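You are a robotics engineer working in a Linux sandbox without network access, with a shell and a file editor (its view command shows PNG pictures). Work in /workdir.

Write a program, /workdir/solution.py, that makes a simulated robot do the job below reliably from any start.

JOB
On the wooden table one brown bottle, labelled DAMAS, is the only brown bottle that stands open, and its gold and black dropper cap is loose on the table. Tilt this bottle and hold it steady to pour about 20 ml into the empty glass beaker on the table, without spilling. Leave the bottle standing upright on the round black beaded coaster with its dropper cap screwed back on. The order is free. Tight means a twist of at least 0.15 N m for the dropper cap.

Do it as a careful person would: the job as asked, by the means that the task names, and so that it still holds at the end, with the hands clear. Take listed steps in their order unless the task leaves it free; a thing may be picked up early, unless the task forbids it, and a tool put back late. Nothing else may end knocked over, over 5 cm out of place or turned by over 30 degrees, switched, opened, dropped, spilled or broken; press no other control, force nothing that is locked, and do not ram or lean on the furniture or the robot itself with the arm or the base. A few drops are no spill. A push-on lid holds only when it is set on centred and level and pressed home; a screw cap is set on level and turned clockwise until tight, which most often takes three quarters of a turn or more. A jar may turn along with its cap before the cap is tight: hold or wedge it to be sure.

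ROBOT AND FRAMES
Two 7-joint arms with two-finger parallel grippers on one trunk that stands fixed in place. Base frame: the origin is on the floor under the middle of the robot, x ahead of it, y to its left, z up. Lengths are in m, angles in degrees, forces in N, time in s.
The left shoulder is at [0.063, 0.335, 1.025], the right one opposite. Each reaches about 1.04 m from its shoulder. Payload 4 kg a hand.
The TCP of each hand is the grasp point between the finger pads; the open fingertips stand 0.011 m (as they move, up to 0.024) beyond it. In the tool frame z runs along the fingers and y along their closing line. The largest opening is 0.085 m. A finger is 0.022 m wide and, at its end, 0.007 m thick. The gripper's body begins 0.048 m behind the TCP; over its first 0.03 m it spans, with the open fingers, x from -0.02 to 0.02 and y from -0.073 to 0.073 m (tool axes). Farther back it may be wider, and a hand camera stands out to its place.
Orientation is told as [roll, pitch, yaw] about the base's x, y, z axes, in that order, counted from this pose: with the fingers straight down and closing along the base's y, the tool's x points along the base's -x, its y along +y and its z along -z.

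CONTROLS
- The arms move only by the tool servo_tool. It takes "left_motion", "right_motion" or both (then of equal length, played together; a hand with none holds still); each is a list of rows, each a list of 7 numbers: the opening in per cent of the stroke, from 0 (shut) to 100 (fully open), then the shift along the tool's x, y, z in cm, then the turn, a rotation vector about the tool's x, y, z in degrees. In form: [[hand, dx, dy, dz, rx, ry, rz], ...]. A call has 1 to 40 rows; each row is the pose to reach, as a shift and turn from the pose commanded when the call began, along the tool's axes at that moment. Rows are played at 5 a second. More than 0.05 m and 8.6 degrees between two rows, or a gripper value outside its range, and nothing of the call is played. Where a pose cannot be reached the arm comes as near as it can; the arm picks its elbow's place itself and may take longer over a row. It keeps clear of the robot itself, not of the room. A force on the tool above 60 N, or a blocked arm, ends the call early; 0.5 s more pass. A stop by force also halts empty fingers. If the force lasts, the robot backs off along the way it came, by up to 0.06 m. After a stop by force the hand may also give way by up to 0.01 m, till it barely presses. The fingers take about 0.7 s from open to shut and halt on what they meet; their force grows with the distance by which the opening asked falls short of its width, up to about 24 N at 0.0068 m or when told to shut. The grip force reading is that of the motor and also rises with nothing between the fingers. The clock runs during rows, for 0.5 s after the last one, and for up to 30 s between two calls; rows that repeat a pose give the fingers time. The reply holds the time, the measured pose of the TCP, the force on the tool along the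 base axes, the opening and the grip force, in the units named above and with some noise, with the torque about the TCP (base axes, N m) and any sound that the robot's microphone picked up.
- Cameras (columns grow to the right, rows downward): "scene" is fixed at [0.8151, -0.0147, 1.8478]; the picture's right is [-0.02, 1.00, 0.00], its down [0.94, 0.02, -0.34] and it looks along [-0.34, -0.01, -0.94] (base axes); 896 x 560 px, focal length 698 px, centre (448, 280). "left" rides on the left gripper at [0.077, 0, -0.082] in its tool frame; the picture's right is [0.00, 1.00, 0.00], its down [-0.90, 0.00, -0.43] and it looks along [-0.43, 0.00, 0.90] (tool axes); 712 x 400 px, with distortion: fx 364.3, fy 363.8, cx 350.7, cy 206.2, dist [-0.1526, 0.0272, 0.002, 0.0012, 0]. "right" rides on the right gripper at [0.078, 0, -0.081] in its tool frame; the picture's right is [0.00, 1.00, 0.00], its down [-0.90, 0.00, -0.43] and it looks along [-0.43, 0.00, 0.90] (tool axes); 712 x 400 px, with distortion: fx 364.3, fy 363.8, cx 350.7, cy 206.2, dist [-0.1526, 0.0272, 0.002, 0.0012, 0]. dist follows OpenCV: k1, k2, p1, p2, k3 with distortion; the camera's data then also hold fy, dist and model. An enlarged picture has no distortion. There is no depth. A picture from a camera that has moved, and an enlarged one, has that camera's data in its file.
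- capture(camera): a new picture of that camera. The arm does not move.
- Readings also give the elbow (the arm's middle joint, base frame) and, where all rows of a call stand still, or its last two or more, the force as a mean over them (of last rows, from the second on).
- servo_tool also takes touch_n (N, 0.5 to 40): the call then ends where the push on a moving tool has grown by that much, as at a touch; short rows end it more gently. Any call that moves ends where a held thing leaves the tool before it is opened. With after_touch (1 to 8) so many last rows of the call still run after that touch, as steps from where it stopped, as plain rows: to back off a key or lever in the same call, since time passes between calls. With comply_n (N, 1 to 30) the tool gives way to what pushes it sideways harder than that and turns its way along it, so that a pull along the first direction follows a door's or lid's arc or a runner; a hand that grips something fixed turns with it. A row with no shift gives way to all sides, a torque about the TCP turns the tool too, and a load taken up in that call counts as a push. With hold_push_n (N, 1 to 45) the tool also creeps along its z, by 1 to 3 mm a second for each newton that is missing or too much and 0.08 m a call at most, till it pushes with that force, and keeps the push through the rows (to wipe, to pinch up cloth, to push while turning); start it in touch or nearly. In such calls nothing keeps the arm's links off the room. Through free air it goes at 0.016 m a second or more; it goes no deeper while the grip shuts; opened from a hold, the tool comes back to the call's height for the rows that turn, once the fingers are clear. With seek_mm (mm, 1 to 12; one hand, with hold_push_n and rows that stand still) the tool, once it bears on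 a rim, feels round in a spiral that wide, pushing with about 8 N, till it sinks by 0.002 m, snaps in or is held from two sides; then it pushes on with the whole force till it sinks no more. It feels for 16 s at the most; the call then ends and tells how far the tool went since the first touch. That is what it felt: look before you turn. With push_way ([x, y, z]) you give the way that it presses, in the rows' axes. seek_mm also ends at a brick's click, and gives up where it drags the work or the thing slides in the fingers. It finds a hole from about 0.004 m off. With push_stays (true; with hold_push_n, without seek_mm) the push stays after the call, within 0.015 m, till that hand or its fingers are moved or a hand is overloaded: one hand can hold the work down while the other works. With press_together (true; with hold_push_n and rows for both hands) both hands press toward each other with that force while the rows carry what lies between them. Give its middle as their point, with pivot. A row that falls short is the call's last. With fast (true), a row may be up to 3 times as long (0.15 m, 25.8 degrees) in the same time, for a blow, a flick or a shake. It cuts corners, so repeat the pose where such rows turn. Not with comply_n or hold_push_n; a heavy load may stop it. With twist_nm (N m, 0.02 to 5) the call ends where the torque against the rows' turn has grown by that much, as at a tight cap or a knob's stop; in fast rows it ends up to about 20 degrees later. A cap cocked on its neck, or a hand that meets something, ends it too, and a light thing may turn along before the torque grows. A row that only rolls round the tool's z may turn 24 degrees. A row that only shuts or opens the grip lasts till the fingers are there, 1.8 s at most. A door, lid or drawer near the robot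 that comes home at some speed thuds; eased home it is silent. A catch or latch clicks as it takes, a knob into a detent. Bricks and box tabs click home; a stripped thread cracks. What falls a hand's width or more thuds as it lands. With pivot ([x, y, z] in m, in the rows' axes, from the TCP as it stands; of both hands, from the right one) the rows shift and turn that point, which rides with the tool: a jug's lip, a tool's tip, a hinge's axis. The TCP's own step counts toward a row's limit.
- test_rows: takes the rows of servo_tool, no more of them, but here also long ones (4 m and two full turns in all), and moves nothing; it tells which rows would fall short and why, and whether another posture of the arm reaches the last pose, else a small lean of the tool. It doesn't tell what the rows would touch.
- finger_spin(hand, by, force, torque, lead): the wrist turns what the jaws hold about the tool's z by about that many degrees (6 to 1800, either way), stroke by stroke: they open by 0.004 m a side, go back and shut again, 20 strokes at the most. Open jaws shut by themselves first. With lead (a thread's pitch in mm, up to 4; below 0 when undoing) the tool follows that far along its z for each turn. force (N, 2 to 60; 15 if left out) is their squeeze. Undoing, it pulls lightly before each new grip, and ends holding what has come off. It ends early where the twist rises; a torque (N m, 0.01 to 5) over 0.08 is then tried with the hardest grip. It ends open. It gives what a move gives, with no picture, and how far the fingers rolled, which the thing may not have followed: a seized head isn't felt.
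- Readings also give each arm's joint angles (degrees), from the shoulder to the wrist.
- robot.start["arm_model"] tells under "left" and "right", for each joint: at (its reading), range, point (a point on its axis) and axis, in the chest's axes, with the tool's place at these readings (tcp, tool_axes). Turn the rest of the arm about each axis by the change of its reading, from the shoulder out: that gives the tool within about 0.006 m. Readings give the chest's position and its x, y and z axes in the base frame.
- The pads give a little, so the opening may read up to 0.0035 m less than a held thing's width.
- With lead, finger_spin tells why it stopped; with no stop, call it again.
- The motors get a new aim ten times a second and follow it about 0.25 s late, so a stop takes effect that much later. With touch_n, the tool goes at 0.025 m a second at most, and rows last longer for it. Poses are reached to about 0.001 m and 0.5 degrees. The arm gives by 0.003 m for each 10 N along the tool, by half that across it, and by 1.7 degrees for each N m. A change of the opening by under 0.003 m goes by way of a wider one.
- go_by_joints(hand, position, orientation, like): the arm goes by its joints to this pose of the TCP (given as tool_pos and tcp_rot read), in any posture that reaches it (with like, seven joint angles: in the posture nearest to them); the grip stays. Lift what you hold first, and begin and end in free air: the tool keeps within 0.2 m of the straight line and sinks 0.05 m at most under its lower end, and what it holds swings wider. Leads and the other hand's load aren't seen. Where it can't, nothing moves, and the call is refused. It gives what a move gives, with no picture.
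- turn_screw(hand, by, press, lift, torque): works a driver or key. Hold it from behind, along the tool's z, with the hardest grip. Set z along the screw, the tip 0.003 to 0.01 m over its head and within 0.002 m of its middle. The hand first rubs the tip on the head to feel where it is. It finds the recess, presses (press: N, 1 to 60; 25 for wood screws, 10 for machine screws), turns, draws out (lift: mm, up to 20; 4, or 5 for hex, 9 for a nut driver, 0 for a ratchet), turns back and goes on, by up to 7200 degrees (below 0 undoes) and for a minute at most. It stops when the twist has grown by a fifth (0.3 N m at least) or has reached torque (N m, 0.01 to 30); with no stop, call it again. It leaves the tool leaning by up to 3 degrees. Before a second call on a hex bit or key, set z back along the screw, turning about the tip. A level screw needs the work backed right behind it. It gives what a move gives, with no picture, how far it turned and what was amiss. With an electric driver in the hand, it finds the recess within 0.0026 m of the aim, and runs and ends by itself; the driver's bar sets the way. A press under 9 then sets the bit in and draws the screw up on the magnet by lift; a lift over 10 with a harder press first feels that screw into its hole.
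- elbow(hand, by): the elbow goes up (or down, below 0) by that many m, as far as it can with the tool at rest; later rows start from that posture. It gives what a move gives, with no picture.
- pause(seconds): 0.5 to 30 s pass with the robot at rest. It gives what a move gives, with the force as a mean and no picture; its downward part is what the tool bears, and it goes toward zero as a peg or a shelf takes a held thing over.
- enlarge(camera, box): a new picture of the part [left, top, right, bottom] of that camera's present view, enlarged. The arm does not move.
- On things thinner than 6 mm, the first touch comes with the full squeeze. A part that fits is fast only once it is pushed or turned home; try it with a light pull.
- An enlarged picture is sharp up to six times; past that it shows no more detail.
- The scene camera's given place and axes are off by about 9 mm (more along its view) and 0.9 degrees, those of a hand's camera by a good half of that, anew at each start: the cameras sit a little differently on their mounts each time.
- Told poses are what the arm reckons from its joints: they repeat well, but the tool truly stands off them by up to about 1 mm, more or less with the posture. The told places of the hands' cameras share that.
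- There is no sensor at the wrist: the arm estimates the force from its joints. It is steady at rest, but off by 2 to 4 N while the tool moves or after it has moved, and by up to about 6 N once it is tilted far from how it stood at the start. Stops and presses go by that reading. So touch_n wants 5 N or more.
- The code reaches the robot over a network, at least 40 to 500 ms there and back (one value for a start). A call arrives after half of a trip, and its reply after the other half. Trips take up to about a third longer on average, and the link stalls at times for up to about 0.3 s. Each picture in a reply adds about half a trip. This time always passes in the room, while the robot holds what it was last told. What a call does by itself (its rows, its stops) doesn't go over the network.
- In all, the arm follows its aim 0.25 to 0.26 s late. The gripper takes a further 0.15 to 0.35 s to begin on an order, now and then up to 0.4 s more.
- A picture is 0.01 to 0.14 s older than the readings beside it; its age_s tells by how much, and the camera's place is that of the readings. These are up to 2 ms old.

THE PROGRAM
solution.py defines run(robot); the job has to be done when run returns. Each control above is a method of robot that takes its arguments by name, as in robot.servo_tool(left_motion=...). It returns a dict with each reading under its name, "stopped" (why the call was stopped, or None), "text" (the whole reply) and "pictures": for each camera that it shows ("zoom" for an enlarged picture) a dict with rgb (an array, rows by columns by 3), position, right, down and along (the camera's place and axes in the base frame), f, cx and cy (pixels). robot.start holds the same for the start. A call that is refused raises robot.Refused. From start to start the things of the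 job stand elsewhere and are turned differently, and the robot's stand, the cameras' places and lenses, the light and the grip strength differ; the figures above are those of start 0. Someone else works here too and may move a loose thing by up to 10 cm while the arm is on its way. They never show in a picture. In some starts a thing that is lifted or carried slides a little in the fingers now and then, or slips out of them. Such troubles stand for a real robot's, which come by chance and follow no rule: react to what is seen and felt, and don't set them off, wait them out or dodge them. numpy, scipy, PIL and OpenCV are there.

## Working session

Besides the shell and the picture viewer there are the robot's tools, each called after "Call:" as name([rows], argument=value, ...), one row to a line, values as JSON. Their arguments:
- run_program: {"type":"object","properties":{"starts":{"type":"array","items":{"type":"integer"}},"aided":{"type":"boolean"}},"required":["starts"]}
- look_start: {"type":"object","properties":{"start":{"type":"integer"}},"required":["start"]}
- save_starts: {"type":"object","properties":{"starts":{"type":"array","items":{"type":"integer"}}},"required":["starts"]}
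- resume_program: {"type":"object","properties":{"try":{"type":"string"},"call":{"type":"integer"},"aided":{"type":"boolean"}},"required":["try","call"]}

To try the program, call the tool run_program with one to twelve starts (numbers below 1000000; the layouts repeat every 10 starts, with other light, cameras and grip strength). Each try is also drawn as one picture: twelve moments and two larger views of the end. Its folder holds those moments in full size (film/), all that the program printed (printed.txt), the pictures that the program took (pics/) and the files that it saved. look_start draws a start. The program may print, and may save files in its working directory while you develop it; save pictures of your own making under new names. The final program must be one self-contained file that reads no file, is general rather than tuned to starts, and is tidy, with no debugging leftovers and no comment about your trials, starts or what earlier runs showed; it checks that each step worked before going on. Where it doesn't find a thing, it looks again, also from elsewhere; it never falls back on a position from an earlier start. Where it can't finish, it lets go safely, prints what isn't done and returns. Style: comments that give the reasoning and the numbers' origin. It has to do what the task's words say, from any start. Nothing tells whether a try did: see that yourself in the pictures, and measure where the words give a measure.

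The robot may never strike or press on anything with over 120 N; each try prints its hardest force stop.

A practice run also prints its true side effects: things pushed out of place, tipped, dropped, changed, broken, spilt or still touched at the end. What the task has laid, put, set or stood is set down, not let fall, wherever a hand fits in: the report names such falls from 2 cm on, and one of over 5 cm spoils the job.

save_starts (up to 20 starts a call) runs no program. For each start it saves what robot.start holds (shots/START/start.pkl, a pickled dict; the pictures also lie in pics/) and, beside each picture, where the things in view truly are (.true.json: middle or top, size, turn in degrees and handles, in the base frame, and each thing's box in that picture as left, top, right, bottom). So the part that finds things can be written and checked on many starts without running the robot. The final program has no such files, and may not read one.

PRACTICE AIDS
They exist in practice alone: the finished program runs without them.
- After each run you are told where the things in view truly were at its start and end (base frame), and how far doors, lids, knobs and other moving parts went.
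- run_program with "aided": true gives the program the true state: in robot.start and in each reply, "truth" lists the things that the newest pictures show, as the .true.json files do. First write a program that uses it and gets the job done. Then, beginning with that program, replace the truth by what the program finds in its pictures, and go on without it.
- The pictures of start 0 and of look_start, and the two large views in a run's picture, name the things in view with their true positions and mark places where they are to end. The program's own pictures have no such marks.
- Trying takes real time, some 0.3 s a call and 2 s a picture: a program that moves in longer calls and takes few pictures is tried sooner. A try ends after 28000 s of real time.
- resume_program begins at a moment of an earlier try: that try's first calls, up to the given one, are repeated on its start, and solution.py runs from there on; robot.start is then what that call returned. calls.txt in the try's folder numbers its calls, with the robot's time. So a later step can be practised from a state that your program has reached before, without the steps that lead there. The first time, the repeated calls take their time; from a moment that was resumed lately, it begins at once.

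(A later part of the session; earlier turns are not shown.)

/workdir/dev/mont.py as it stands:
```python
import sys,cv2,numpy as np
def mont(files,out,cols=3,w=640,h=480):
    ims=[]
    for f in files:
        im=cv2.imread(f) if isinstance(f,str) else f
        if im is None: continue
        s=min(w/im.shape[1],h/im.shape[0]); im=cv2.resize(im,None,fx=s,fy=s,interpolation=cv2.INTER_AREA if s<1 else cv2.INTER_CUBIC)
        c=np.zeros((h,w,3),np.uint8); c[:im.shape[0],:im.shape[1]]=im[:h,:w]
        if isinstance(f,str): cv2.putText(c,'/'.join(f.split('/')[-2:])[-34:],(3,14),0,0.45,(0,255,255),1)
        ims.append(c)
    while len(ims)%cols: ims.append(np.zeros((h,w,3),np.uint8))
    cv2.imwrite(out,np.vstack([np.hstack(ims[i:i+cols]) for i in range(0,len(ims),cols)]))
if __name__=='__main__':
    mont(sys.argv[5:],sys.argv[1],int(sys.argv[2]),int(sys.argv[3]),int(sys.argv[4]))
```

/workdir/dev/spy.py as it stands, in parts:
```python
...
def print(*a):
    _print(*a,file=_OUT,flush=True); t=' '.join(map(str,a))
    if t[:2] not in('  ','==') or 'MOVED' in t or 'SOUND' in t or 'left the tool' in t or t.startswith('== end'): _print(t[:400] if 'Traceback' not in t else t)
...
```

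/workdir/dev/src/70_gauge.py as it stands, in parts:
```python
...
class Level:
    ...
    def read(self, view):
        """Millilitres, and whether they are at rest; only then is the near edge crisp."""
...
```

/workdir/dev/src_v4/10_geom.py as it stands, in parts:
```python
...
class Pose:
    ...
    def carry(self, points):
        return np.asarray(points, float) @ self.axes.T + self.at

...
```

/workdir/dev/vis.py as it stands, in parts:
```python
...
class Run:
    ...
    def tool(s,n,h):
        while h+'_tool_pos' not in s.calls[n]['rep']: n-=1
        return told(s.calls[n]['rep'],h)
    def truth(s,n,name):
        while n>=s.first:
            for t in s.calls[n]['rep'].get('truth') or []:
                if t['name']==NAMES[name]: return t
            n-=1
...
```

Call:
run_program(starts=[60,61,62,63,64,65,66,67,68,69], aided=true)

```text
start 60: the program ran to its end; ended at 421 s after 214 calls; force stops 0; side effects: essence damas tipped; picture: runs/017_start60/film.png
truly, at the start (base frame, m): dropper bottle middle [0.77, 0.05, 1.003], turned -90.0 degrees; glass beaker middle [0.679, -0.158, 0.977], turned -172.0 degrees; beaded black coaster middle [0.601, -0.026, 0.951], turned 81.0 degrees; dropper cap middle [0.677, 0.11, 0.955], turned -90.0 degrees
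truly, at the end (base frame, m): dropper bottle middle [0.628, 0.027, 0.98], turned -73.0 degrees; glass beaker middle [0.679, -0.158, 0.977], turned -172.0 degrees; beaded black coaster middle [0.602, -0.032, 0.951], turned 77.0 degrees; dropper cap middle [0.613, 0.014, 0.987], turned -1.0 degrees; short plastic pipette middle [0.8, 0.231, 0.945], turned 178.0 degrees; long plastic pipette middle [0.775, 0.296, 0.947], turned -177.0 degrees; small glass funnel middle [0.856, 0.166, 0.985], turned -90.0 degrees; long glass funnel middle [0.925, 0.163, 1.045], turned -90.0 degrees
layout 0
INJECT prepare
Trying again, as the bottle has slipped in the right hand.
  [43 82s] beaker MOVED [45.7 66.5  0.8]
The beaker holds about 20 ml.
INJECT take_cap
Trying again, as the capped bottle has slipped in the right hand.
Trying again, as the capped bottle has slipped in the right hand.
   stop 206 stopped in row 6 (right hand): the held thing left the tool; the commanded pose is now the measured one 
Not done: standing the bottle on the coaster. The reason: the right hand can't get to [ 0.604 -0.026  1.092] (stopped in row 6 (right hand): the held thing left the tool; the commanded pose is now the measured one).
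== end after call 214, t=421, wall=1723, began 21:16:57

start 61: the program ran to its end; ended at 416 s after 190 calls; force stops 0; side effects: none; picture: runs/017_start61/film.png
truly, at the start (base frame, m): dropper bottle middle [0.667, 0.172, 1.003], turned -86.0 degrees; glass beaker middle [0.81, -0.1, 0.977], turned -90.0 degrees; beaded black coaster middle [0.602, -0.055, 0.951], turned 91.0 degrees; dropper cap middle [0.677, 0.11, 0.955], turned -90.0 degrees
truly, at the end (base frame, m): dropper bottle middle [0.603, -0.053, 1.01], turned -72.0 degrees; glass beaker middle [0.81, -0.1, 0.977], turned -90.0 degrees; beaded black coaster middle [0.602, -0.055, 0.951], turned 91.0 degrees; dropper cap middle [0.603, -0.053, 1.031], turned 34.0 degrees; short plastic pipette middle [0.833, -0.244, 0.945], turned 16.0 degrees; long glass funnel middle [0.915, -0.151, 1.043], turned -90.0 degrees; short plastic pipette middle [0.876, -0.247, 0.945], turned 6.0 degrees; small glass funnel middle [0.925, -0.089, 0.985], turned -90.0 degrees
layout 1
INJECT read_level
  [68 131s] level MOVED [] [-0.1 -1.1 -0.5]
The beaker holds about 19 ml.
Done: the bottle stands capped on the coaster.
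== end after call 190, t=416, wall=1457, began 21:18:10

start 62: the program ran to its end; ended at 427 s after 217 calls; force stops 0; side effects: none; picture: runs/017_start62/film.png
truly, at the start (base frame, m): dropper bottle middle [0.77, 0.1, 1.003], turned -90.0 degrees; glass beaker middle [0.81, -0.05, 0.977], turned -90.0 degrees; beaded black coaster middle [0.602, -0.007, 0.951], turned 6.0 degrees; dropper cap middle [0.677, 0.16, 0.955], turned -90.0 degrees
truly, at the end (base frame, m): dropper bottle middle [0.602, -0.005, 1.01], turned -77.0 degrees; glass beaker middle [0.81, -0.05, 0.977], turned -90.0 degrees; beaded black coaster middle [0.602, -0.007, 0.951], turned 6.0 degrees; dropper cap middle [0.602, -0.005, 1.031], turned 41.0 degrees; short plastic pipette middle [0.833, -0.194, 0.945], turned 16.0 degrees; long glass funnel middle [0.915, -0.101, 1.043], turned -90.0 degrees; short plastic pipette middle [0.876, -0.197, 0.945], turned 6.0 degrees; small glass funnel middle [0.925, -0.039, 0.985], turned -90.0 degrees
layout 2
INJECT read_level
Trying again, as the bottle has slipped in the right hand.
The beaker holds about 20 ml.
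Done: the bottle stands capped on the coaster.
== end after call 217, t=427, wall=1702, began 21:16:58

start 63: the program ran to its end; ended at 264 s after 113 calls; force stops 0; side effects: none; picture: runs/017_start63/film.png
truly, at the start (base frame, m): dropper bottle middle [0.77, 0.05, 1.003], turned -90.0 degrees; glass beaker middle [0.81, -0.1, 0.977], turned -90.0 degrees; beaded black coaster middle [0.633, -0.05, 0.951], turned 84.0 degrees; dropper cap middle [0.677, 0.11, 0.955], turned -90.0 degrees
truly, at the end (base frame, m): dropper bottle middle [0.632, -0.049, 1.01], turned -80.0 degrees; glass beaker middle [0.81, -0.1, 0.977], turned -90.0 degrees; beaded black coaster middle [0.633, -0.05, 0.951], turned 84.0 degrees; dropper cap middle [0.632, -0.049, 1.031], turned 152.0 degrees; short plastic pipette middle [0.833, -0.244, 0.945], turned 16.0 degrees; long glass funnel middle [0.915, -0.151, 1.043], turned -90.0 degrees; short plastic pipette middle [0.876, -0.247, 0.945], turned 6.0 degrees; small glass funnel middle [0.925, -0.089, 0.985], turned -90.0 degrees; small glass funnel middle [0.856, 0.166, 0.985], turned -90.0 degrees
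layout 3
INJECT take_cap
Trying again, as the cap has slipped in the left hand.
Done: the bottle stands capped on the coaster.
== end after call 113, t=263, wall=565, began 21:16:56

start 64: the program ran to its end; ended at 251 s after 130 calls; force stops 0; side effects: none; picture: runs/017_start64/film.png
truly, at the start (base frame, m): dropper bottle middle [0.676, 0.074, 1.003], turned -27.0 degrees; glass beaker middle [0.86, -0.05, 0.977], turned -90.0 degrees; beaded black coaster middle [0.683, -0.062, 0.951], turned -72.0 degrees; dropper cap middle [0.727, 0.16, 0.955], turned -90.0 degrees
truly, at the end (base frame, m): dropper bottle middle [0.682, -0.06, 1.01], turned -28.0 degrees; glass beaker middle [0.86, -0.05, 0.977], turned -90.0 degrees; beaded black coaster middle [0.683, -0.062, 0.951], turned -72.0 degrees; dropper cap middle [0.682, -0.06, 1.031], turned 39.0 degrees; short plastic pipette middle [0.883, -0.194, 0.945], turned 16.0 degrees; short plastic pipette middle [0.926, -0.197, 0.945], turned 6.0 degrees; long glass funnel middle [0.965, -0.101, 1.043], turned -90.0 degrees; small glass funnel middle [0.975, -0.039, 0.985], turned -90.0 degrees
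layout 4
INJECT lift_bottle
Done: the bottle stands capped on the coaster.
== end after call 130, t=250, wall=572, began 21:18:09

start 65: the program ran to its end; ended at 369 s after 148 calls; force stops 0; side effects: coaster was pushed out of place; picture: runs/017_start65/film.png
truly, at the start (base frame, m): dropper bottle middle [0.638, 0.15, 1.003], turned -19.0 degrees; glass beaker middle [0.647, -0.253, 0.977], turned -175.0 degrees; beaded black coaster middle [0.682, -0.127, 0.951], turned -90.0 degrees; dropper cap middle [0.677, 0.06, 0.955], turned -90.0 degrees
truly, at the end (base frame, m): dropper bottle middle [0.668, -0.2, 1.01], turned 19.0 degrees; glass beaker middle [0.626, -0.295, 0.977], turned -152.0 degrees; beaded black coaster middle [0.669, -0.2, 0.951], turned -108.0 degrees; dropper cap middle [0.668, -0.2, 1.031], turned 158.0 degrees; short plastic pipette middle [0.833, -0.294, 0.945], turned 16.0 degrees; short plastic pipette middle [0.876, -0.297, 0.945], turned 6.0 degrees; long glass funnel middle [0.915, -0.201, 1.043], turned -90.0 degrees; small glass funnel middle [0.925, -0.139, 0.985], turned -90.0 degrees; short plastic pipette middle [0.8, 0.181, 0.945], turned 178.0 degrees
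layout 5
   stop 112 stopped in row 20 (right hand): the held thing left the tool; the commanded pose is now the measured one 
Trying again, as the capped bottle has slipped in the right hand.
Done: the bottle stands capped on the coaster.
== end after call 148, t=369, wall=950, began 21:16:57

start 66: the program ran to its end; ended at 149 s after 77 calls; force stops 0; side effects: none; picture: runs/017_start66/film.png
truly, at the start (base frame, m): dropper bottle middle [0.634, 0.081, 1.003], turned -47.0 degrees; glass beaker middle [0.81, -0.05, 0.977], turned -90.0 degrees; beaded black coaster middle [0.602, -0.064, 0.951], turned 2.0 degrees; dropper cap middle [0.677, 0.16, 0.955], turned -90.0 degrees
truly, at the end (base frame, m): dropper bottle middle [0.61, 0.28, 1.003], turned -45.0 degrees; glass beaker middle [0.81, -0.05, 0.977], turned -90.0 degrees; beaded black coaster middle [0.602, -0.064, 0.951], turned 2.0 degrees; dropper cap middle [0.675, 0.158, 0.953], turned -90.0 degrees; short plastic pipette middle [0.8, 0.281, 0.945], turned 178.0 degrees; small glass funnel middle [0.856, 0.216, 0.985], turned -90.0 degrees; long plastic pipette middle [0.775, 0.346, 0.947], turned -177.0 degrees; short plastic pipette middle [0.833, -0.194, 0.945], turned 16.0 degrees; long glass funnel middle [0.925, 0.213, 1.045], turned -90.0 degrees; short plastic pipette middle [0.876, -0.197, 0.945], turned 6.0 degrees; long glass funnel middle [0.915, -0.101, 1.043], turned -90.0 degrees; small glass funnel middle [0.925, -0.039, 0.985], turned -90.0 degrees
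layout 6
INJECT centre_cap
Not done: setting the cap on, screwing it tight, standing the bottle on the coaster. The reason: injected.
== end after call 77, t=149, wall=309, began 21:19:23

start 67: the program ran to its end; ended at 211 s after 91 calls; force stops 0; side effects: none; picture: runs/017_start67/film.png
truly, at the start (base frame, m): dropper bottle middle [0.82, 0.05, 1.003], turned -90.0 degrees; glass beaker middle [0.86, -0.1, 0.977], turned -90.0 degrees; beaded black coaster middle [0.678, -0.088, 0.951], turned 8.0 degrees; dropper cap middle [0.727, 0.11, 0.955], turned -90.0 degrees
truly, at the end (base frame, m): dropper bottle middle [0.679, -0.087, 1.01], turned -79.0 degrees; glass beaker middle [0.86, -0.1, 0.977], turned -90.0 degrees; beaded black coaster middle [0.678, -0.088, 0.951], turned 8.0 degrees; dropper cap middle [0.679, -0.087, 1.031], turned 41.0 degrees; short plastic pipette middle [0.883, -0.244, 0.945], turned 16.0 degrees; short plastic pipette middle [0.926, -0.247, 0.945], turned 6.0 degrees; long glass funnel middle [0.965, -0.151, 1.043], turned -90.0 degrees; small glass funnel middle [0.975, -0.089, 0.985], turned -90.0 degrees
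layout 7
INJECT measure_cap
Done: the bottle stands capped on the coaster.
== end after call 91, t=211, wall=613, began 21:18:09

start 68: the program ran to its end; ended at 290 s after 129 calls; force stops 0; side effects: none; picture: runs/017_start68/film.png
truly, at the start (base frame, m): dropper bottle middle [0.82, 0.05, 1.003], turned -90.0 degrees; glass beaker middle [0.716, -0.202, 0.977], turned -65.0 degrees; beaded black coaster middle [0.66, -0.061, 0.951], turned 70.0 degrees; dropper cap middle [0.726, 0.11, 0.955], turned -90.0 degrees
truly, at the end (base frame, m): dropper bottle middle [0.658, -0.058, 1.01], turned -43.0 degrees; glass beaker middle [0.716, -0.202, 0.977], turned -65.0 degrees; beaded black coaster middle [0.66, -0.061, 0.951], turned 70.0 degrees; dropper cap middle [0.658, -0.058, 1.031], turned 83.0 degrees; short plastic pipette middle [0.883, -0.244, 0.945], turned 16.0 degrees; long glass funnel middle [0.965, -0.151, 1.043], turned -90.0 degrees; short plastic pipette middle [0.926, -0.247, 0.945], turned 6.0 degrees; small glass funnel middle [0.975, -0.089, 0.985], turned -90.0 degrees
layout 8
INJECT lift_bottle
Trying again, as the capped bottle has slipped in the right hand.
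Trying again, as the capped bottle has slipped in the right hand.
Done: the bottle stands capped on the coaster.
== end after call 129, t=289, wall=1081, began 21:19:22

start 69: the program ran to its end; ended at 89 s after 48 calls; force stops 0; side effects: none; picture: runs/017_start69/film.png
truly, at the start (base frame, m): dropper bottle middle [0.688, 0.051, 1.003], turned -159.0 degrees; glass beaker middle [0.86, -0.1, 0.977], turned -90.0 degrees; beaded black coaster middle [0.673, -0.1, 0.951], turned 6.0 degrees; dropper cap middle [0.727, 0.11, 0.955], turned -90.0 degrees
truly, at the end (base frame, m): dropper bottle middle [0.651, 0.28, 1.003], turned -94.0 degrees; glass beaker middle [0.86, -0.1, 0.977], turned -90.0 degrees; beaded black coaster middle [0.673, -0.1, 0.951], turned 6.0 degrees; dropper cap middle [0.727, 0.11, 0.955], turned -90.0 degrees; small glass funnel middle [0.906, 0.166, 0.985], turned -90.0 degrees; short plastic pipette middle [0.85, 0.231, 0.945], turned 178.0 degrees; short plastic pipette middle [0.883, -0.244, 0.945], turned 16.0 degrees; long glass funnel middle [0.975, 0.163, 1.045], turned -90.0 degrees; small glass funnel middle [0.975, -0.089, 0.985], turned -90.0 degrees; short plastic pipette middle [0.926, -0.247, 0.945], turned 6.0 degrees; long glass funnel middle [0.965, -0.151, 1.043], turned -90.0 degrees; long plastic pipette middle [0.825, 0.296, 0.947], turned -177.0 degrees
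layout 9
INJECT prepare
Not done: setting the cap on, screwing it tight, standing the bottle on the coaster. The reason: can't get a steady look at the cap.
== end after call 48, t=89, wall=181, began 21:18:07
```

```bash
cd /workdir; for s in 60 65 68; do echo "--- $s"; sed -n '/== screw_cap/,$p' runs/017_start$s/spy.txt | cut -c1-270; done; echo --- 69; cut -c1-250 runs/017_start69/spy.txt
```

```text
--- 60
== screw_cap after call 172, t=301, wall=1098
   stop 175 the twist at the wrist rose to the torque asked for 346.0
  [178 353s] collar_height 120.0 [ 0.  0. 21.]
== shelve_bottle after call 178, t=353, wall=1367
  [182 363s] note {'coaster': array([3. , 2. , 0.8]), 'beaker': array([-2. ,  2. ,  0.8])}
  [184 366s] check_load right capped bottle True err [1.5 1.1 1.4] sup [[0.07, 0.13, 0.02, 0.02, 0.16], [0.12, 0.23, 0.12, 0.14, 0.33], [0.16, 0.2, 0.65, 0.5, 0.45]] at [0.6104 0.267  0.9469] lean 0.1/2 cpu 0.22
Trying again, as the capped bottle has slipped in the right hand.
   stop 185 stopped in row 8 (right hand): the force on the tool changed 
   stop 187 stopped in row 6 (right hand): the force on the tool changed 
== shelve_bottle after call 190, t=377, wall=1497
  [194 381s] note {'coaster': array([3. , 1. , 0.8]), 'beaker': array([-3. ,  1. ,  0.8])}
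  [197 384s] sight right capped bottle True err [-0.6 -1.5  1.8] sup [[0.7, 0.51, 0.61, 0.36, 0.42], [0.7, 0.51, 0.61, 0.32, 0.42], [0.7, 0.51, 0.61, 0.32, 0.42]] at [0.6074 0.2635 0.9413]  cpu 0.15
  [199 387s] sight right capped bottle True err [-0.4 -1.2  1.8] sup [[0.71, 0.52, 0.62, 0.29, 0.44], [0.71, 0.52, 0.62, 0.29, 0.44], [0.71, 0.52, 0.62, 0.29, 0.44]] at [0.6076 0.2638 0.9413]  cpu 0.18
  [202 392s] check_load right capped bottle True err [-0.4 -1.2  1.8] sup [[0.68, 0.4, 0.49, 0.5, 0.06], [0.68, 0.4, 0.49, 0.5, 0.06], [0.67, 0.4, 0.49, 0.5, 0.06]] at [0.6076 0.2638 0.9413] lean 0.0/0 cpu 0.20
  [204 394s] check_load right capped bottle True err [-0.9 -0.3  1.3] sup [[0.69, 0.41, 0.49, 0.48, 0.06], [0.68, 0.42, 0.5, 0.48, 0.06], [0.69, 0.41, 0.49, 0.49, 0.07]] at [0.6071 0.2647 0.9818] lean 0.1/0 cpu 0.20
Trying again, as the capped bottle has slipped in the right hand.
   stop 206 stopped in row 6 (right hand): the held thing left the tool; the commanded pose is now the measured one 
Not done: standing the bottle on the coaster. The reason: the right hand can't get to [ 0.604 -0.026  1.092] (stopped in row 6 (right hand): the held thing left the tool; the commanded pose is now the measured one).
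== end after call 214, t=421, wall=1723, began 21:16:57
--- 65
== screw_cap after call 89, t=147, wall=343
   stop 92 the twist at the wrist rose to the torque asked for 387.0
  [95 201s] collar_height inf [ 0.  0. 21.]
   stop 97 it has come off its thread and is still held -477.0
   stop 102 the twist at the wrist rose to the torque asked for 354.0
  [105 296s] collar_height 120.8 [ 0.  0. 21.]
== shelve_bottle after call 105, t=296, wall=697
  [109 308s] note {'coaster': array([-1. ,  0. , -1.9]), 'beaker': array([-3. ,  2. , -1.9])}
  [111 310s] check_load right capped bottle True err [ 0.2 -0.3 -1.5] sup [[0.6, 0.45, 0.6, 0.54, 0.07], [0.6, 0.45, 0.62, 0.55, 0.07], [0.6, 0.45, 0.6, 0.54, 0.07]] at [0.6011 0.2605 0.979 ] lean 0.2/0 cpu 0.21
   stop 112 stopped in row 20 (right hand): the held thing left the tool; the commanded pose is now the measured one 
Trying again, as the capped bottle has slipped in the right hand.
   stop 116 stopped in row 6 (right hand): the force on the tool changed 
   stop 118 stopped in row 6 (right hand): the force on the tool changed 
== shelve_bottle after call 121, t=332, wall=807
  [125 336s] note {'coaster': array([ 0. ,  0. , -1.9]), 'beaker': array([-3. ,  2. , -1.9])}
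  [128 339s] sight right capped bottle True err [ 0.3 -2.1 -0.9] sup [[0.66, 0.41, 0.71, 0.35, 0.51], [0.66, 0.41, 0.71, 0.35, 0.51], [0.66, 0.41, 0.71, 0.35, 0.51]] at [0.6123 0.2689 0.9386]  cpu 0.15
  [130 342s] sight right capped bottle True err [ 0.2 -1.6 -0.9] sup [[0.67, 0.57, 0.52, 0.34, 0.36], [0.66, 0.56, 0.52, 0.34, 0.36], [0.66, 0.56, 0.52, 0.34, 0.36]] at [0.6122 0.2694 0.9386]  cpu 0.22
  [133 346s] check_load right capped bottle True err [-0.9 -1.4 -1.9] sup [[0.71, 0.49, 0.48, 0.5, 0.06], [0.71, 0.49, 0.49, 0.5, 0.05], [0.71, 0.49, 0.48, 0.5, 0.06]] at [0.6121 0.2696 0.9386] lean 0.0/0 cpu 0.33
  [135 349s] check_load right capped bottle True err [-0.1 -1.5 -1.3] sup [[0.7, 0.45, 0.48, 0.45, 0.04], [0.7, 0.45, 0.49, 0.47, 0.04], [0.7, 0.45, 0.48, 0.47, 0.04]] at [0.6119 0.2696 0.9782] lean 0.1/0 cpu 0.31
  [138 356s] sight left coaster True err [-1.  -0.2 -1.9] sup [[0.52], [0.52], [0.52]] at [ 0.668  -0.2002  0.9386]  cpu 0.07
  [140 357s] check_load right capped bottle True err [-0.1 -0.2 -0.2] sup [[0.64, 0.53, 0.48, 0.31, 0.03], [0.64, 0.53, 0.48, 0.31, 0.03], [0.64, 0.53, 0.48, 0.31, 0.03]] at [ 0.6681 -0.2001  0.9703] lean 0.2/0 cpu 0.28
   stop 142 stopped in row 16 (right hand): the force on the tool change 
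  [146 367s] sight right capped bottle True err [ 0.2 -0.2 -0.9] sup [[0.65, 0.53, 0.54, 0.41, 0.33], [0.65, 0.52, 0.54, 0.44, 0.32], [0.65, 0.52, 0.54, 0.41, 0.32]] at [ 0.6682 -0.2002  0.9456]  cpu 0.26
  [148 369s] sight left coaster True err [-2.1  0.4 -1.9] sup [[0.5], [0.5], [0.5]] at [ 0.6669 -0.1996  0.9386]  cpu 0.06
Done: the bottle stands capped on the coaster.
== end after call 148, t=369, wall=950, began 21:16:57
--- 68
== screw_cap after call 65, t=137, wall=295
   stop 68 the twist at the wrist rose to the torque asked for 361.0
  [71 189s] collar_height 120.1 [ 0.  0. 22.]
== shelve_bottle after call 71, t=189, wall=480
  [75 200s] note {'coaster': array([ 1. ,  1. , -1.9]), 'beaker': array([-1. ,  1. , -1.9])}
INJECT lift_bottle
  [77 204s] check_load right capped bottle True err [ 0.2 -4.2 -1.9] sup [[0.07, 0.1, 0.29, 0.0, 0.04], [0.22, 0.25, 0.11, 0.08, 0.18], [0.34, 0.24, 0.65, 0.25, 0.46]] at [0.6532 0.2528 0.9396] lean 0.0/4 cpu 0.25
Trying again, as the capped bottle has slipped in the right hand.
   stop 78 stopped in row 7 (right hand): the force on the tool changed 
   stop 80 stopped in row 7 (right hand): the force on the tool changed 
== shelve_bottle after call 83, t=216, wall=579
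  [87 220s] note {'coaster': array([ 1. ,  1. , -1.9]), 'beaker': array([-1. ,  1. , -1.9])}
  [90 225s] sight right capped bottle True err [ 0.8 -1.3 -0.9] sup [[0.74, 0.54, 0.7, 0.34, 0.53], [0.74, 0.54, 0.7, 0.34, 0.53], [0.74, 0.54, 0.7, 0.34, 0.53]] at [0.6538 0.2557 0.9386]  cpu 0.14
  [92 227s] sight right capped bottle True err [ 1.3 -1.6 -0.9] sup [[0.74, 0.54, 0.59, 0.31, 0.2], [0.74, 0.54, 0.6, 0.31, 0.2], [0.74, 0.54, 0.62, 0.31, 0.2]] at [0.6543 0.2554 0.9386]  cpu 0.20
  [95 233s] check_load right capped bottle True err [ 0.9 -1.8 -0.9] sup [[0.63, 0.41, 0.55, 0.36, 0.0], [0.63, 0.41, 0.55, 0.36, 0.0], [0.63, 0.37, 0.57, 0.34, 0.01]] at [0.6539 0.2562 0.9386] lean 0.0/0 cpu 0.25
  [97 236s] check_load right capped bottle True err [ 2.  -0.9 -1.3] sup [[0.05, 0.23, 0.03, 0.01, 0.11], [0.15, 0.19, 0.12, 0.18, 0.09], [0.41, 0.3, 0.42, 0.44, 0.4]] at [0.6539 0.2559 0.9442] lean 0.1/0 cpu 0.29
Trying again, as the capped bottle has slipped in the right hand.
   stop 98 stopped in row 8 (right hand): the force on the tool changed 
   stop 100 stopped in row 6 (right hand): the force on the tool changed 
== shelve_bottle after call 103, t=248, wall=811
  [107 252s] note {'coaster': array([ 1. ,  1. , -1.9]), 'beaker': array([-1. ,  2. , -1.9])}
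  [110 256s] sight right capped bottle True err [ 1.2 -1.3 -0.9] sup [[0.72, 0.5, 0.73, 0.34, 0.53], [0.72, 0.5, 0.73, 0.34, 0.53], [0.72, 0.5, 0.73, 0.34, 0.53]] at [0.6532 0.2557 0.9386]  cpu 0.16
  [112 259s] sight right capped bottle True err [ 1.  -1.7 -0.9] sup [[0.74, 0.52, 0.69, 0.37, 0.23], [0.74, 0.52, 0.69, 0.37, 0.23], [0.74, 0.52, 0.69, 0.37, 0.23]] at [0.653  0.2553 0.9386]  cpu 0.21
  [115 265s] check_load right capped bottle True err [ 0.8 -1.4 -0.9] sup [[0.64, 0.42, 0.47, 0.41, 0.02], [0.64, 0.42, 0.47, 0.41, 0.02], [0.64, 0.42, 0.48, 0.41, 0.02]] at [0.6528 0.2556 0.9386] lean 0.0/0 cpu 0.26
  [117 268s] check_load right capped bottle True err [ 0.8 -1.4 -0.8] sup [[0.65, 0.43, 0.5, 0.42, 0.03], [0.65, 0.43, 0.5, 0.42, 0.03], [0.65, 0.44, 0.5, 0.42, 0.03]] at [0.6529 0.2556 0.9787] lean 0.0/0 cpu 0.26
  [119 272s] sight left coaster True err [-1.2  1.3 -1.9] sup [[0.33], [0.34], [0.33]] at [ 0.6588 -0.0597  0.9386]  cpu 0.06
  [121 275s] check_load right capped bottle True err [ 0.4 -1.3 -0.8] sup [[0.62, 0.42, 0.49, 0.41, 0.02], [0.62, 0.42, 0.49, 0.41, 0.02], [0.62, 0.42, 0.49, 0.39, 0.02]] at [ 0.6593 -0.0591  0.9707] lean 0.2/0 cpu 0.25
   stop 123 stopped in row 15 (right hand): the force on the tool change 
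  [127 286s] sight right capped bottle True err [ 1.2 -1.  -0.9] sup [[0.62, 0.21, 0.35, 0.35, 0.48], [0.62, 0.21, 0.35, 0.35, 0.48], [0.62, 0.21, 0.35, 0.35, 0.48]] at [ 0.6592 -0.059   0.9456]  cpu 0.20
  [129 289s] sight left coaster True err [-1.6  0.7 -1.9] sup [[0.47], [0.47], [0.47]] at [ 0.6584 -0.0603  0.9386]  cpu 0.06
Done: the bottle stands capped on the coaster.
== end after call 129, t=289, wall=1081, began 21:19:22
--- 69
layout 9
== prepare after call 0, t=0, wall=0
INJECT prepare
  [1 0s] note {'bottle': array([ 21. , -23. ,   0.5]), 'beaker': array([ 21. , -23. ,  -0.5]), 'coaster': array([ 21. , -21. ,  -0.5]), 'cap': array([ 20.8, -20. ,  -0.5])}
== pour after call 5, t=14, wall=23
== park_bottle after call 5, t=14, wall=23
  [8 19s] sight right bottle True err [-0.2  0.   1.2] sup [[0.01, 0.09, 0.13], [0.01, 0.1, 0.12], [0.79, 0.81, 0.6]] at [0.6878 0.051  0.9407]  cpu 0.15
  [10 21s] sight right bottle True err [-0.2  0.1  1.2] sup [[0.62, 0.86, 0.58], [0.62, 0.86, 0.58], [0.65, 0.85, 0.59]] at [0.6878 0.0511 0.9407]  cpu 0.13
  [12 23s] sight right bottle True err [-0.2  0.3  1.2] sup [[0.69, 0.67, 0.58], [0.69, 0.67, 0.58], [0.69, 0.67, 0.58]] at [0.6878 0.0513 0.9407]  cpu 0.18
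  [15 28s] check_load right bottle True err [-0.3  0.   1.2] sup [[0.42, 0.56, 0.42], [0.4, 0.56, 0.42], [0.5, 0.28, 0.2]] at [0.6877 0.051  0.9407] lean 0.0/0 cpu 0.21
  [17 30s] check_load right bottle True err [-0.5 -0.1  0.8] sup [[0.48, 0.48, 0.29], [0.47, 0.49, 0.27], [0.47, 0.3, 0.23]] at [0.6875 0.0509 0.9803] lean 0.0/0 cpu 0.20
  [21 46s] note {'cap': array([-16.4, -27.2,   0.2]), 'coaster': 'missing'}
  [23 52s] check_load right bottle True err [-0.5 -0.1  0.9] sup [[0.39, 0.58, 0.36], [0.39, 0.58, 0.33], [0.39, 0.58, 0.36]] at [0.6497 0.2811 0.9664] lean 0.2/0 cpu 0.20
   stop 25 stopped in row 17 (right hand): the force on the tool change 
  [29 62s] sight right bottle True err [-0.5 -0.4  1.2] sup [[0.85, 0.74, 0.55], [0.85, 0.74, 0.55], [0.85, 0.74, 0.55]] at [0.6505 0.2796 0.9407]  cpu 0.18
== fit_cap after call 31, t=67, wall=143
  [34 71s] sight left cap False err [-16.4 -27.2   0.2] sup [[0.45, 0.23, 0.14, 0.02], [0.45, 0.23, 0.14, 0.03], [0.24, 0.31, 0.17, 0.03]] at [0.682  0.106  0.9552]  cpu 0.57
  [36 74s] note {'cap': array([ 39.6, -83. ,   0.2])}
  [38 77s] sight left cap False err [ 39.6 -83.    0.2] sup [[0.05, 0.03, 0.0, 0.06], [0.23, 0.01, 0.01, 0.03], [0.18, 0.13, 0.25, 0.08]] at [0.7298 0.027  0.9552]  cpu 0.58
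  [40 79s] note {'cap': array([ 38.6, -83. ,   0.2])}
  [42 82s] sight left cap False err [ 38.6 -83.    0.2] sup [[0.05, 0.03, 0.0, 0.06], [0.22, 0.01, 0.01, 0.03], [0.22, 0.14, 0.23, 0.09]] at [0.7288 0.027  0.9552]  cpu 0.62
  [44 84s] note {'cap': array([ 39.6, -83. ,   0.2])}
  [46 86s] sight left cap False err [ 39.6 -83.    0.2] sup [[0.05, 0.02, 0.0, 0.06], [0.24, 0.01, 0.01, 0.03], [0.28, 0.04, 0.18, 0.1]] at [0.7298 0.027  0.9552]  cpu 0.59
  [48 89s] note {'cap': array([ 39.6, -83. ,   0.2])}
Not done: setting the cap on, screwing it tight, standing the bottle on the coaster. The reason: can't get a steady look at the cap.
== end after call 48, t=89, wall=181, began 21:18:07
```

View /workdir/runs/017_start60/film.png

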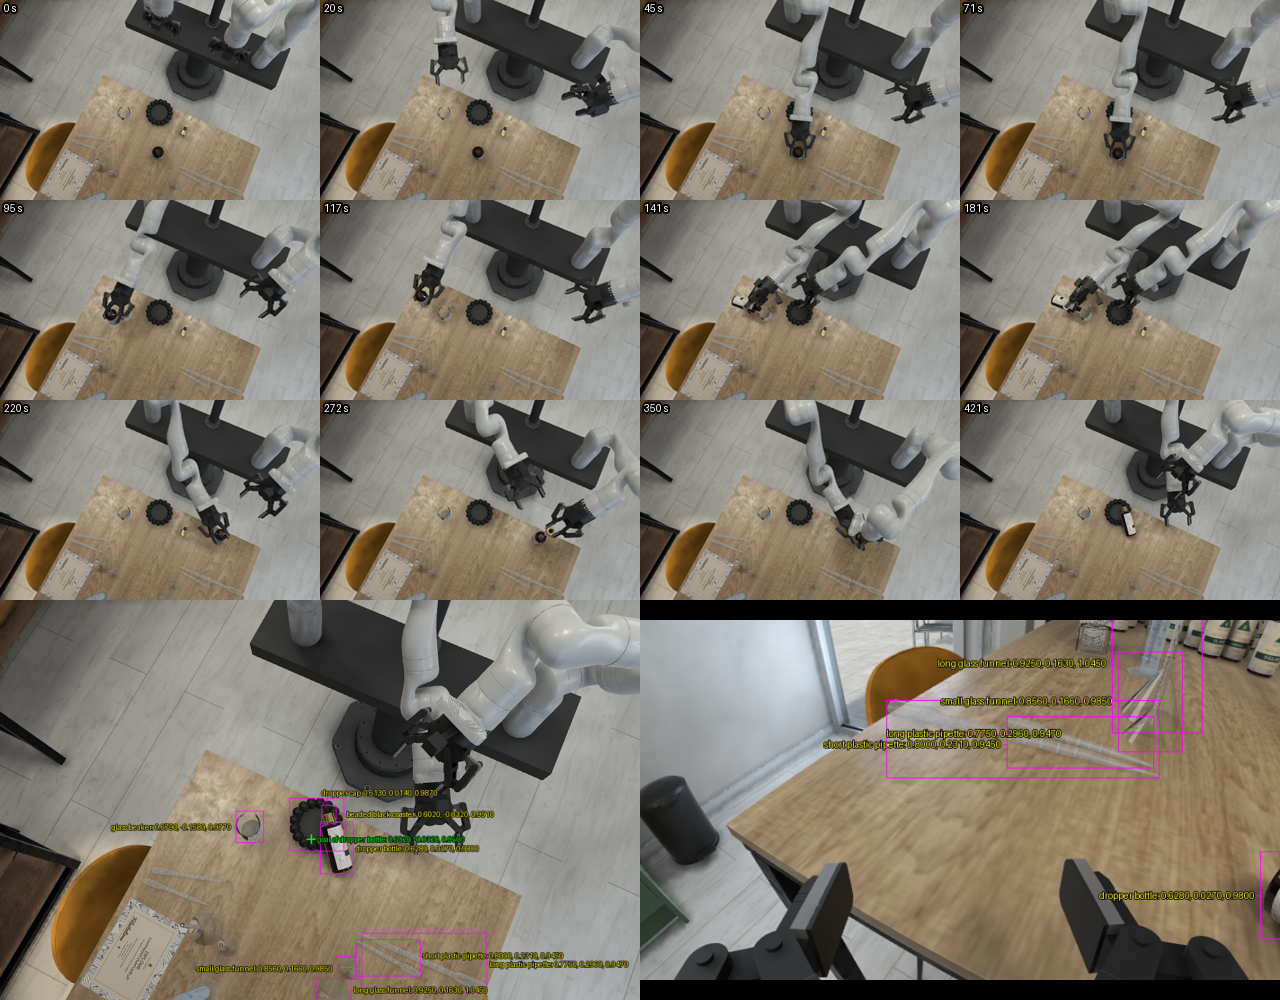

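```bash
cd /workdir; cat > /tmp/w/q14.py <<'E'
exec(open('/workdir/dev/vis.py').read())
for run,a,b in (('017_start60',200,215),('017_start65',108,122),('017_start68',93,100)):
    R=Run(run); print(run)
    for n in range(a,b):
        e=R.calls[n]; r=e['rep']
        tr=[(t['name'][-6:],t['centre'],t['tilt']) for t in r.get('truth') or [] if t['name'] in('beaded black coaster','dropper bottle')]
        if 'right_motion' in e['args']:
            rows=np.array(e['args']['right_motion'])
            print(n,len(rows),'t',r['time_s'],r['right_tool_pos'],r['right_tcp_rot'],'F',r['right_wrist_force'],'w',r['right_width'],r['right_grip_force'],(r['stopped'] or '')[:50],tr)
            if (run,n) in(('017_start60',205),('017_start65',112)):
                T=R.tool(n-1,'right'); print(np.round(T.carry(rows[:,1:4]/100),3).T)
        else: print(n,e['name'],e['args'].get('camera'),r.get('right_width'),tr)
E
python3 /tmp/w/q14.py | cut -c1-260; for s in 60 65 68; do grep -c . runs/017_start$s/calls.txt; done; sed -n 203,208p runs/017_start60/calls.txt | cut -c1-400
```

```text
017_start60
200 9 t 389.5 [0.6083, 0.2639, 1.0084] [-0.9, 74.8, -151.1] F [1.0, 0.0, 4.2] w 0.0853 0.0  [('bottle', [0.608, 0.265, 1.003], 0), ('oaster', [0.601, -0.026, 0.951], 0)]
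201 1 t 391.8 [0.6081, 0.2638, 1.0085] [-1.0, 74.8, -151.1] F [0.8, 0.2, 4.2] w 0.0468 39.6  [('bottle', [0.608, 0.265, 1.003], 0), ('oaster', [0.601, -0.026, 0.951], 0)]
202 capture right None [('bottle', [0.608, 0.265, 1.003], 0), ('oaster', [0.601, -0.026, 0.951], 0)]
203 7 t 394.3 [0.6076, 0.2646, 1.049] [-1.1, 74.9, -151.2] F [2.0, 1.4, 0.4] w 0.0468 39.7  [('bottle', [0.608, 0.265, 1.044], 0), ('oaster', [0.601, -0.026, 0.951], 0)]
204 capture right None [('bottle', [0.608, 0.265, 1.044], 0), ('oaster', [0.601, -0.026, 0.951], 0)]
205 16 t 398.6 [0.604, -0.0256, 1.0516] [-3.8, 76.3, -143.5] F [-2.1, 1.1, 16.2] w 0.0239 39.2  [('bottle', [0.61, 0.016, 0.995], 52), ('oaster', [0.601, -0.028, 0.951], 0)]
[[ 0.608  0.607  0.607  0.607  0.607  0.606  0.606  0.606  0.606  0.605  0.605  0.605  0.605  0.605  0.605  0.605]
 [ 0.265  0.255  0.23   0.206  0.181  0.157  0.132  0.108  0.083  0.058  0.034  0.009 -0.015 -0.025 -0.025 -0.025]
 [ 1.057  1.064  1.063  1.062  1.062  1.061  1.06   1.059  1.059  1.058  1.057  1.057  1.056  1.049  1.04   1.04 ]]
206 6 t 400.4 [0.6059, -0.0261, 1.0695] [-0.6, 75.0, -140.5] F [1.2, 1.8, 2.2] w 0.0 33.6 stopped in row 6 (right hand): the held thing left [('bottle', [0.624, 0.024, 0.982], 71), ('oaster', [0.602, -0.032, 0.951], 0)]
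207 pause None 0.0 [('bottle', [0.624, 0.024, 0.982], 71), ('oaster', [0.602, -0.032, 0.951], 0)]
208 6 t 403.4 [0.6056, -0.0254, 1.1087] [-0.7, 75.0, -140.6] F [0.8, 3.0, 2.9] w 0.0 33.6  [('bottle', [0.624, 0.024, 0.982], 71), ('oaster', [0.602, -0.032, 0.951], 0)]
209 16 t 407.2 [0.6073, 0.2639, 1.0694] [-1.9, 74.7, -151.8] F [0.0, 2.9, 4.0] w 0.0 33.6  [('bottle', [0.625, 0.025, 0.981], 71), ('oaster', [0.602, -0.032, 0.951], 0)]
210 22 t 412.3 [0.6082, 0.2637, 1.0252] [-1.9, 74.7, -151.8] F [0.4, 0.8, 3.4] w 0.0 34.1  [('bottle', [0.626, 0.026, 0.981], 72), ('oaster', [0.602, -0.032, 0.951], 0)]
211 18 t 416.6 [0.6069, 0.2634, 0.9898] [-2.0, 74.7, -151.9] F [1.2, 2.4, 4.3] w 0.0 33.6  [('bottle', [0.627, 0.026, 0.981], 72), ('oaster', [0.602, -0.032, 0.951], 0)]
212 1 t 417.4 [0.6069, 0.2633, 0.9875] [-2.0, 74.7, -151.9] F [1.0, 2.4, 3.6] w 0.0 33.7  [('bottle', [0.627, 0.026, 0.981], 72), ('oaster', [0.602, -0.032, 0.951], 0)]
213 1 t 419.3 [0.6069, 0.2634, 0.9875] [-2.0, 74.7, -151.9] F [1.4, 2.5, 3.4] w 0.0853 0.1  [('bottle', [0.627, 0.027, 0.98], 72), ('oaster', [0.602, -0.032, 0.951], 0)]
214 6 t 421.1 [0.5484, 0.2295, 1.0062] [-2.0, 74.7, -152.0] F [0.6, 1.9, 3.6] w 0.0853 0.0  [('bottle', [0.628, 0.027, 0.98], 72), ('oaster', [0.602, -0.032, 0.951], 0)]
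017_start65
108 servo_tool None 0.0436 [('bottle', [0.601, 0.261, 1.004], 0), ('oaster', [0.682, -0.127, 0.951], 0)]
109 capture left None [('bottle', [0.601, 0.261, 1.004], 0), ('oaster', [0.682, -0.127, 0.951], 0)]
110 7 t 310.5 [0.5989, 0.2575, 1.0418] [0.3, 83.7, -125.0] F [1.8, -1.2, -2.2] w 0.0436 27.0  [('bottle', [0.601, 0.261, 1.044], 0), ('oaster', [0.682, -0.127, 0.951], 0)]
111 capture right None [('bottle', [0.601, 0.261, 1.044], 0), ('oaster', [0.682, -0.127, 0.951], 0)]
112 20 t 315.6 [0.6766, -0.1217, 1.057] [-35.7, 85.8, 155.3] F [2.3, 0.3, 1.4] w 0.0396 28.0 stopped in row 20 (right hand): the held thing lef [('bottle', [0.694, -0.111, 1.007], 18), ('oaster', [0.678, -0.176, 0.951], 0)]
[[ 0.599  0.601  0.606  0.611  0.616  0.621  0.626  0.631  0.636  0.64   0.645  0.65   0.655  0.66   0.665  0.67   0.675  0.677  0.677  0.677]
 [ 0.258  0.248  0.223  0.199  0.175  0.15   0.126  0.101  0.077  0.053  0.028  0.004 -0.02  -0.045 -0.069 -0.094 -0.118 -0.128 -0.128 -0.128]
 [ 1.05   1.057  1.056  1.056  1.055  1.054  1.054  1.053  1.053  1.052  1.052  1.051  1.051  1.05   1.05   1.049  1.049  1.042  1.033  1.033]]
113 pause None 0.0396 [('bottle', [0.694, -0.11, 1.007], 17), ('oaster', [0.678, -0.176, 0.951], 0)]
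114 6 t 318.5 [0.6761, -0.1214, 1.0949] [-30.2, 85.7, 160.6] F [0.4, -1.5, -4.1] w 0.0276 28.2  [('bottle', [0.692, -0.115, 1.039], 8), ('oaster', [0.669, -0.2, 0.951], 0)]
115 20 t 323.1 [0.602, 0.2556, 1.0615] [0.3, 84.2, -124.8] F [0.6, -2.8, -0.2] w 0.0276 27.4  [('bottle', [0.61, 0.268, 1.005], 5), ('oaster', [0.669, -0.2, 0.951], 0)]
116 22 t 324.9 [0.6022, 0.2563, 1.0613] [1.3, 84.3, -123.8] F [1.6, -1.6, 2.0] w 0.0276 27.9 stopped in row 6 (right hand): the force on the to [('bottle', [0.611, 0.268, 1.005], 5), ('oaster', [0.669, -0.2, 0.951], 0)]
117 pause None 0.0276 [('bottle', [0.61, 0.268, 1.005], 5), ('oaster', [0.669, -0.2, 0.951], 0)]
118 22 t 327.8 [0.6021, 0.2565, 1.0612] [2.2, 84.4, -123.0] F [0.7, 0.0, 2.6] w 0.0276 28.2 stopped in row 6 (right hand): the force on the to [('bottle', [0.61, 0.268, 1.005], 5), ('oaster', [0.669, -0.2, 0.951], 0)]
119 pause None 0.0276 [('bottle', [0.61, 0.267, 1.005], 5), ('oaster', [0.669, -0.2, 0.951], 0)]
120 1 t 330.5 [0.6017, 0.2557, 1.0605] [1.9, 83.9, -123.4] F [0.8, -1.4, 1.7] w 0.0848 0.0  [('bottle', [0.612, 0.271, 1.003], 0), ('oaster', [0.669, -0.2, 0.951], 0)]
121 6 t 332.3 [0.5618, 0.1985, 1.0685] [1.9, 83.9, -123.4] F [2.2, -0.6, 0.5] w 0.0848 0.1  [('bottle', [0.612, 0.271, 1.003], 0), ('oaster', [0.669, -0.2, 0.951], 0)]
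017_start68
93 9 t 230.5 [0.6534, 0.2561, 1.0069] [0.9, 75.3, -149.0] F [0.4, 3.8, 2.1] w 0.0852 0.1  [('bottle', [0.653, 0.257, 1.003], 0), ('oaster', [0.66, -0.061, 0.951], 0)]
94 1 t 233.1 [0.6536, 0.2563, 1.0066] [0.7, 75.3, -149.3] F [-0.8, 1.3, 0.6] w 0.0472 25.7  [('bottle', [0.653, 0.258, 1.003], 0), ('oaster', [0.66, -0.061, 0.951], 0)]
95 capture right None [('bottle', [0.653, 0.258, 1.003], 0), ('oaster', [0.66, -0.061, 0.951], 0)]
96 7 t 236.5 [0.6537, 0.256, 1.0463] [1.0, 75.2, -149.0] F [-0.7, 2.7, -0.3] w 0.0468 26.2  [('bottle', [0.652, 0.257, 1.009], 0), ('oaster', [0.66, -0.061, 0.951], 0)]
97 capture right None [('bottle', [0.652, 0.257, 1.009], 0), ('oaster', [0.66, -0.061, 0.951], 0)]
98 13 t 239.8 [0.6537, 0.2562, 1.0407] [-0.3, 75.5, -150.2] F [-0.6, 1.2, 3.7] w 0.0468 26.5 stopped in row 8 (right hand): the force on the to [('bottle', [0.652, 0.257, 1.004], 0), ('oaster', [0.66, -0.061, 0.951], 0)]
99 pause None 0.0468 [('bottle', [0.652, 0.258, 1.004], 0), ('oaster', [0.66, -0.061, 0.951], 0)]
214
148
129
203 394.3 s servo_tool
204 394.5 s capture
205 398.6 s servo_tool
206 400.4 s servo_tool
207 401.5 s pause
208 403.4 s servo_tool
```

```bash
cd /workdir; cat > /tmp/w/q15.py <<'E'
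exec(open('/workdir/dev/vis.py').read())
for d in sorted(glob.glob('runs/01[3-7]_*')):
    R=Run(d[5:]); out=[]; held=False
    for n in sorted(R.calls):
        e=R.calls[n]; r=e['rep']
        if 'right_motion' not in e['args']: continue
        op=e['args']['right_motion'][0][0]; t=R.truth(n,'bottle')
        if t is None: continue
        rel=1e3*(np.array(t['centre'])-R.tool(n,'right').at)@R.tool(n,'right').axes
        if op==0 and not held: held=True; r0=rel; last=rel; out.append(f"| {n} w{1e3*r['right_width']:.1f} f{r['right_grip_force']:.0f}"); prev=np.array(t['centre'])
        elif op>0: held=False
        elif held:
            if np.linalg.norm(rel-last)>4: out.append(f"<{n}: {(rel-last).round().astype(int).tolist()} z{1e3*(prev[2]-1.0035):.0f}>"); 
            last=rel; prev=np.array(t['centre'])
    print(d[5:],*out)
E
python3 /tmp/w/q15.py | cut -c1-330
```

```text
013_start10 | 14 w45.6 f31 | 109 w45.1 f30
013_start14 | 14 w43.6 f28 | 101 w43.9 f27
013_start15 | 13 w46.4 f41 | 102 w46.4 f40
013_start16 | 14 w46.8 f35 | 109 w46.8 f34
013_start17 | 14 w45.6 f20 <16: [-20, 0, 5] z-1>
013_start18 | 14 w45.5 f35 | 109 w45.5 f35
013_start19 | 14 w47.2 f34 | 109 w47.2 f34
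013_start23 | 14 w45.6 f27 | 109 w45.6 f29
014_start20 | 14 w45.5 f41 | 114 w45.5 f40
014_start21 | 14 w45.6 f27 | 125 w45.2 f27
014_start22 | 14 w45.5 f28 | 131 w44.8 f29
014_start24 | 14 w43.7 f23 <83: [-6, 0, 0] z85> | 113 w44.1 f23 | 166 w44.1 f23 | 229 w44.1 f22
014_start25 | 13 w46.4 f26 | 119 w46.4 f28
014_start26 | 14 w46.7 f33 <18: [-84, 5, 19] z40> | 35 w47.3 f34
014_start27 | 14 w44.4 f35 | 131 w44.0 f35
014_start28 | 14 w45.5 f40 | 115 w45.5 f40
014_start29 | 14 w47.1 f39 | 118 w47.1 f39
014_start31 | 14 w45.6 f27 | 164 w45.2 f26
014_start32 | 14 w45.6 f31 | 133 w45.2 f31
014_start33 | 14 w45.6 f20 <84: [-5, 0, 1] z42> <91: [-4, 0, 0] z81> | 121 w44.0 f21
015_start24 | 12 w43.7 f22 <14: [-36, 1, 22] z-1> <16: [-5, 0, 2] z0> | 30 w44.1 f22 <38: [-5, -1, 1] z39> | 72 w44.1 f23
015_start28 | 12 w45.5 f40 | 54 w45.5 f41 | 75 w45.3 f40
015_start34 | 12 w43.7 f24 | 54 w43.9 f24
015_start35 | 12 w46.4 f30 <14: [-39, 0, 9] z-1>
015_start36 | 12 w46.8 f37 <20: [-79, 63, -40] z40> | 36 w46.8 f37 | 78 w46.8 f36
015_start37 | 12 w45.5 f24 | 54 w45.1 f24 | 75 w45.5 f24
015_start38 | 12 w45.6 f38 | 54 w45.6 f38
015_start39 | 12 w47.3 f23 | 54 w47.3 f22
015_start40 | 12 w45.6 f35 | 54 w45.6 f36
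015_start41 | 12 w45.6 f25 <14: [-26, 0, 7] z-1> | 30 w43.5 f26 | 72 w43.5 f26 | 93 w44.1 f26
015_start42 | 12 w45.4 f27 | 54 w45.4 f27
015_start43 | 12 w45.6 f28 | 54 w45.1 f29
016_start44 | 15 w43.7 f27 | 118 w43.7 f28
016_start45 | 15 w46.4 f27 | 147 w46.4 f28
016_start46 | 15 w46.8 f40 | 111 w46.0 f39
016_start47 | 15 w45.5 f36 | 121 w45.5 f39
016_start48 | 15 w44.3 f29 | 120 w44.0 f30
016_start49 | 15 w47.2 f24 | 128 w46.7 f24 | 149 w46.7 f23
016_start50 | 15 w45.6 f24 | 113 w45.6 f23
016_start51 | 15 w45.4 f36 | 113 w45.4 f37
016_start52 | 15 w45.5 f26 | 136 w45.5 f27
016_start53 | 15 w45.4 f28 | 129 w44.2 f28
016_start54 | 15 w43.6 f42 <109: [-17, 1, 0] z83> | 127 w43.6 f41 <135: [-7, 0, 0] z40> | 169 w43.6 f41
016_start55 | 15 w46.4 f37 | 151 w46.4 f38
017_start60 | 15 w44.5 f41 <17: [-36, 0, 16] z-1> | 34 w43.7 f41 <39: [-5, 0, -1] z85> <61: [-5, 0, -1] z85> | 162 w43.9 f41 <183: [-32, 0, 14] z-1> | 201 w46.8 f40 <205: [-43, -27, 42] z40> <206: [-25, 1, 23] z-9> <208: [-38, 1, 10] z-22> <209: [0, 242, -155] z-22> <210: [43, -1, -11] z-23> <211: [35, 1, -7] z-23>
017_start61 | 15 w45.2 f24 | 156 w45.2 f25
017_start62 | 15 w45.6 f22 | 86 w45.2 f23 | 183 w45.2 f22
017_start63 | 12 w45.5 f30 | 76 w45.5 f30
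017_start64 | 20 w43.5 f39 | 63 w43.5 f38 | 90 w44.1 f39
017_start65 | 12 w46.4 f27 | 55 w45.6 f27 | 76 w45.6 f27 <112: [-52, -5, 18] z40> <114: [-6, 4, -2] z3> | 132 w46.8 f27
017_start66 | 12 w46.8 f38 | 55 w46.4 f38
017_start67 | 12 w45.6 f32 | 57 w45.6 f32
017_start68 | 12 w45.6 f26 | 55 w44.0 f27 <76: [-37, 0, 11] z-1> | 94 w47.2 f26 <96: [-33, 0, 7] z-1> | 114 w46.8 f26
017_start69 | 14 w45.6 f36
```

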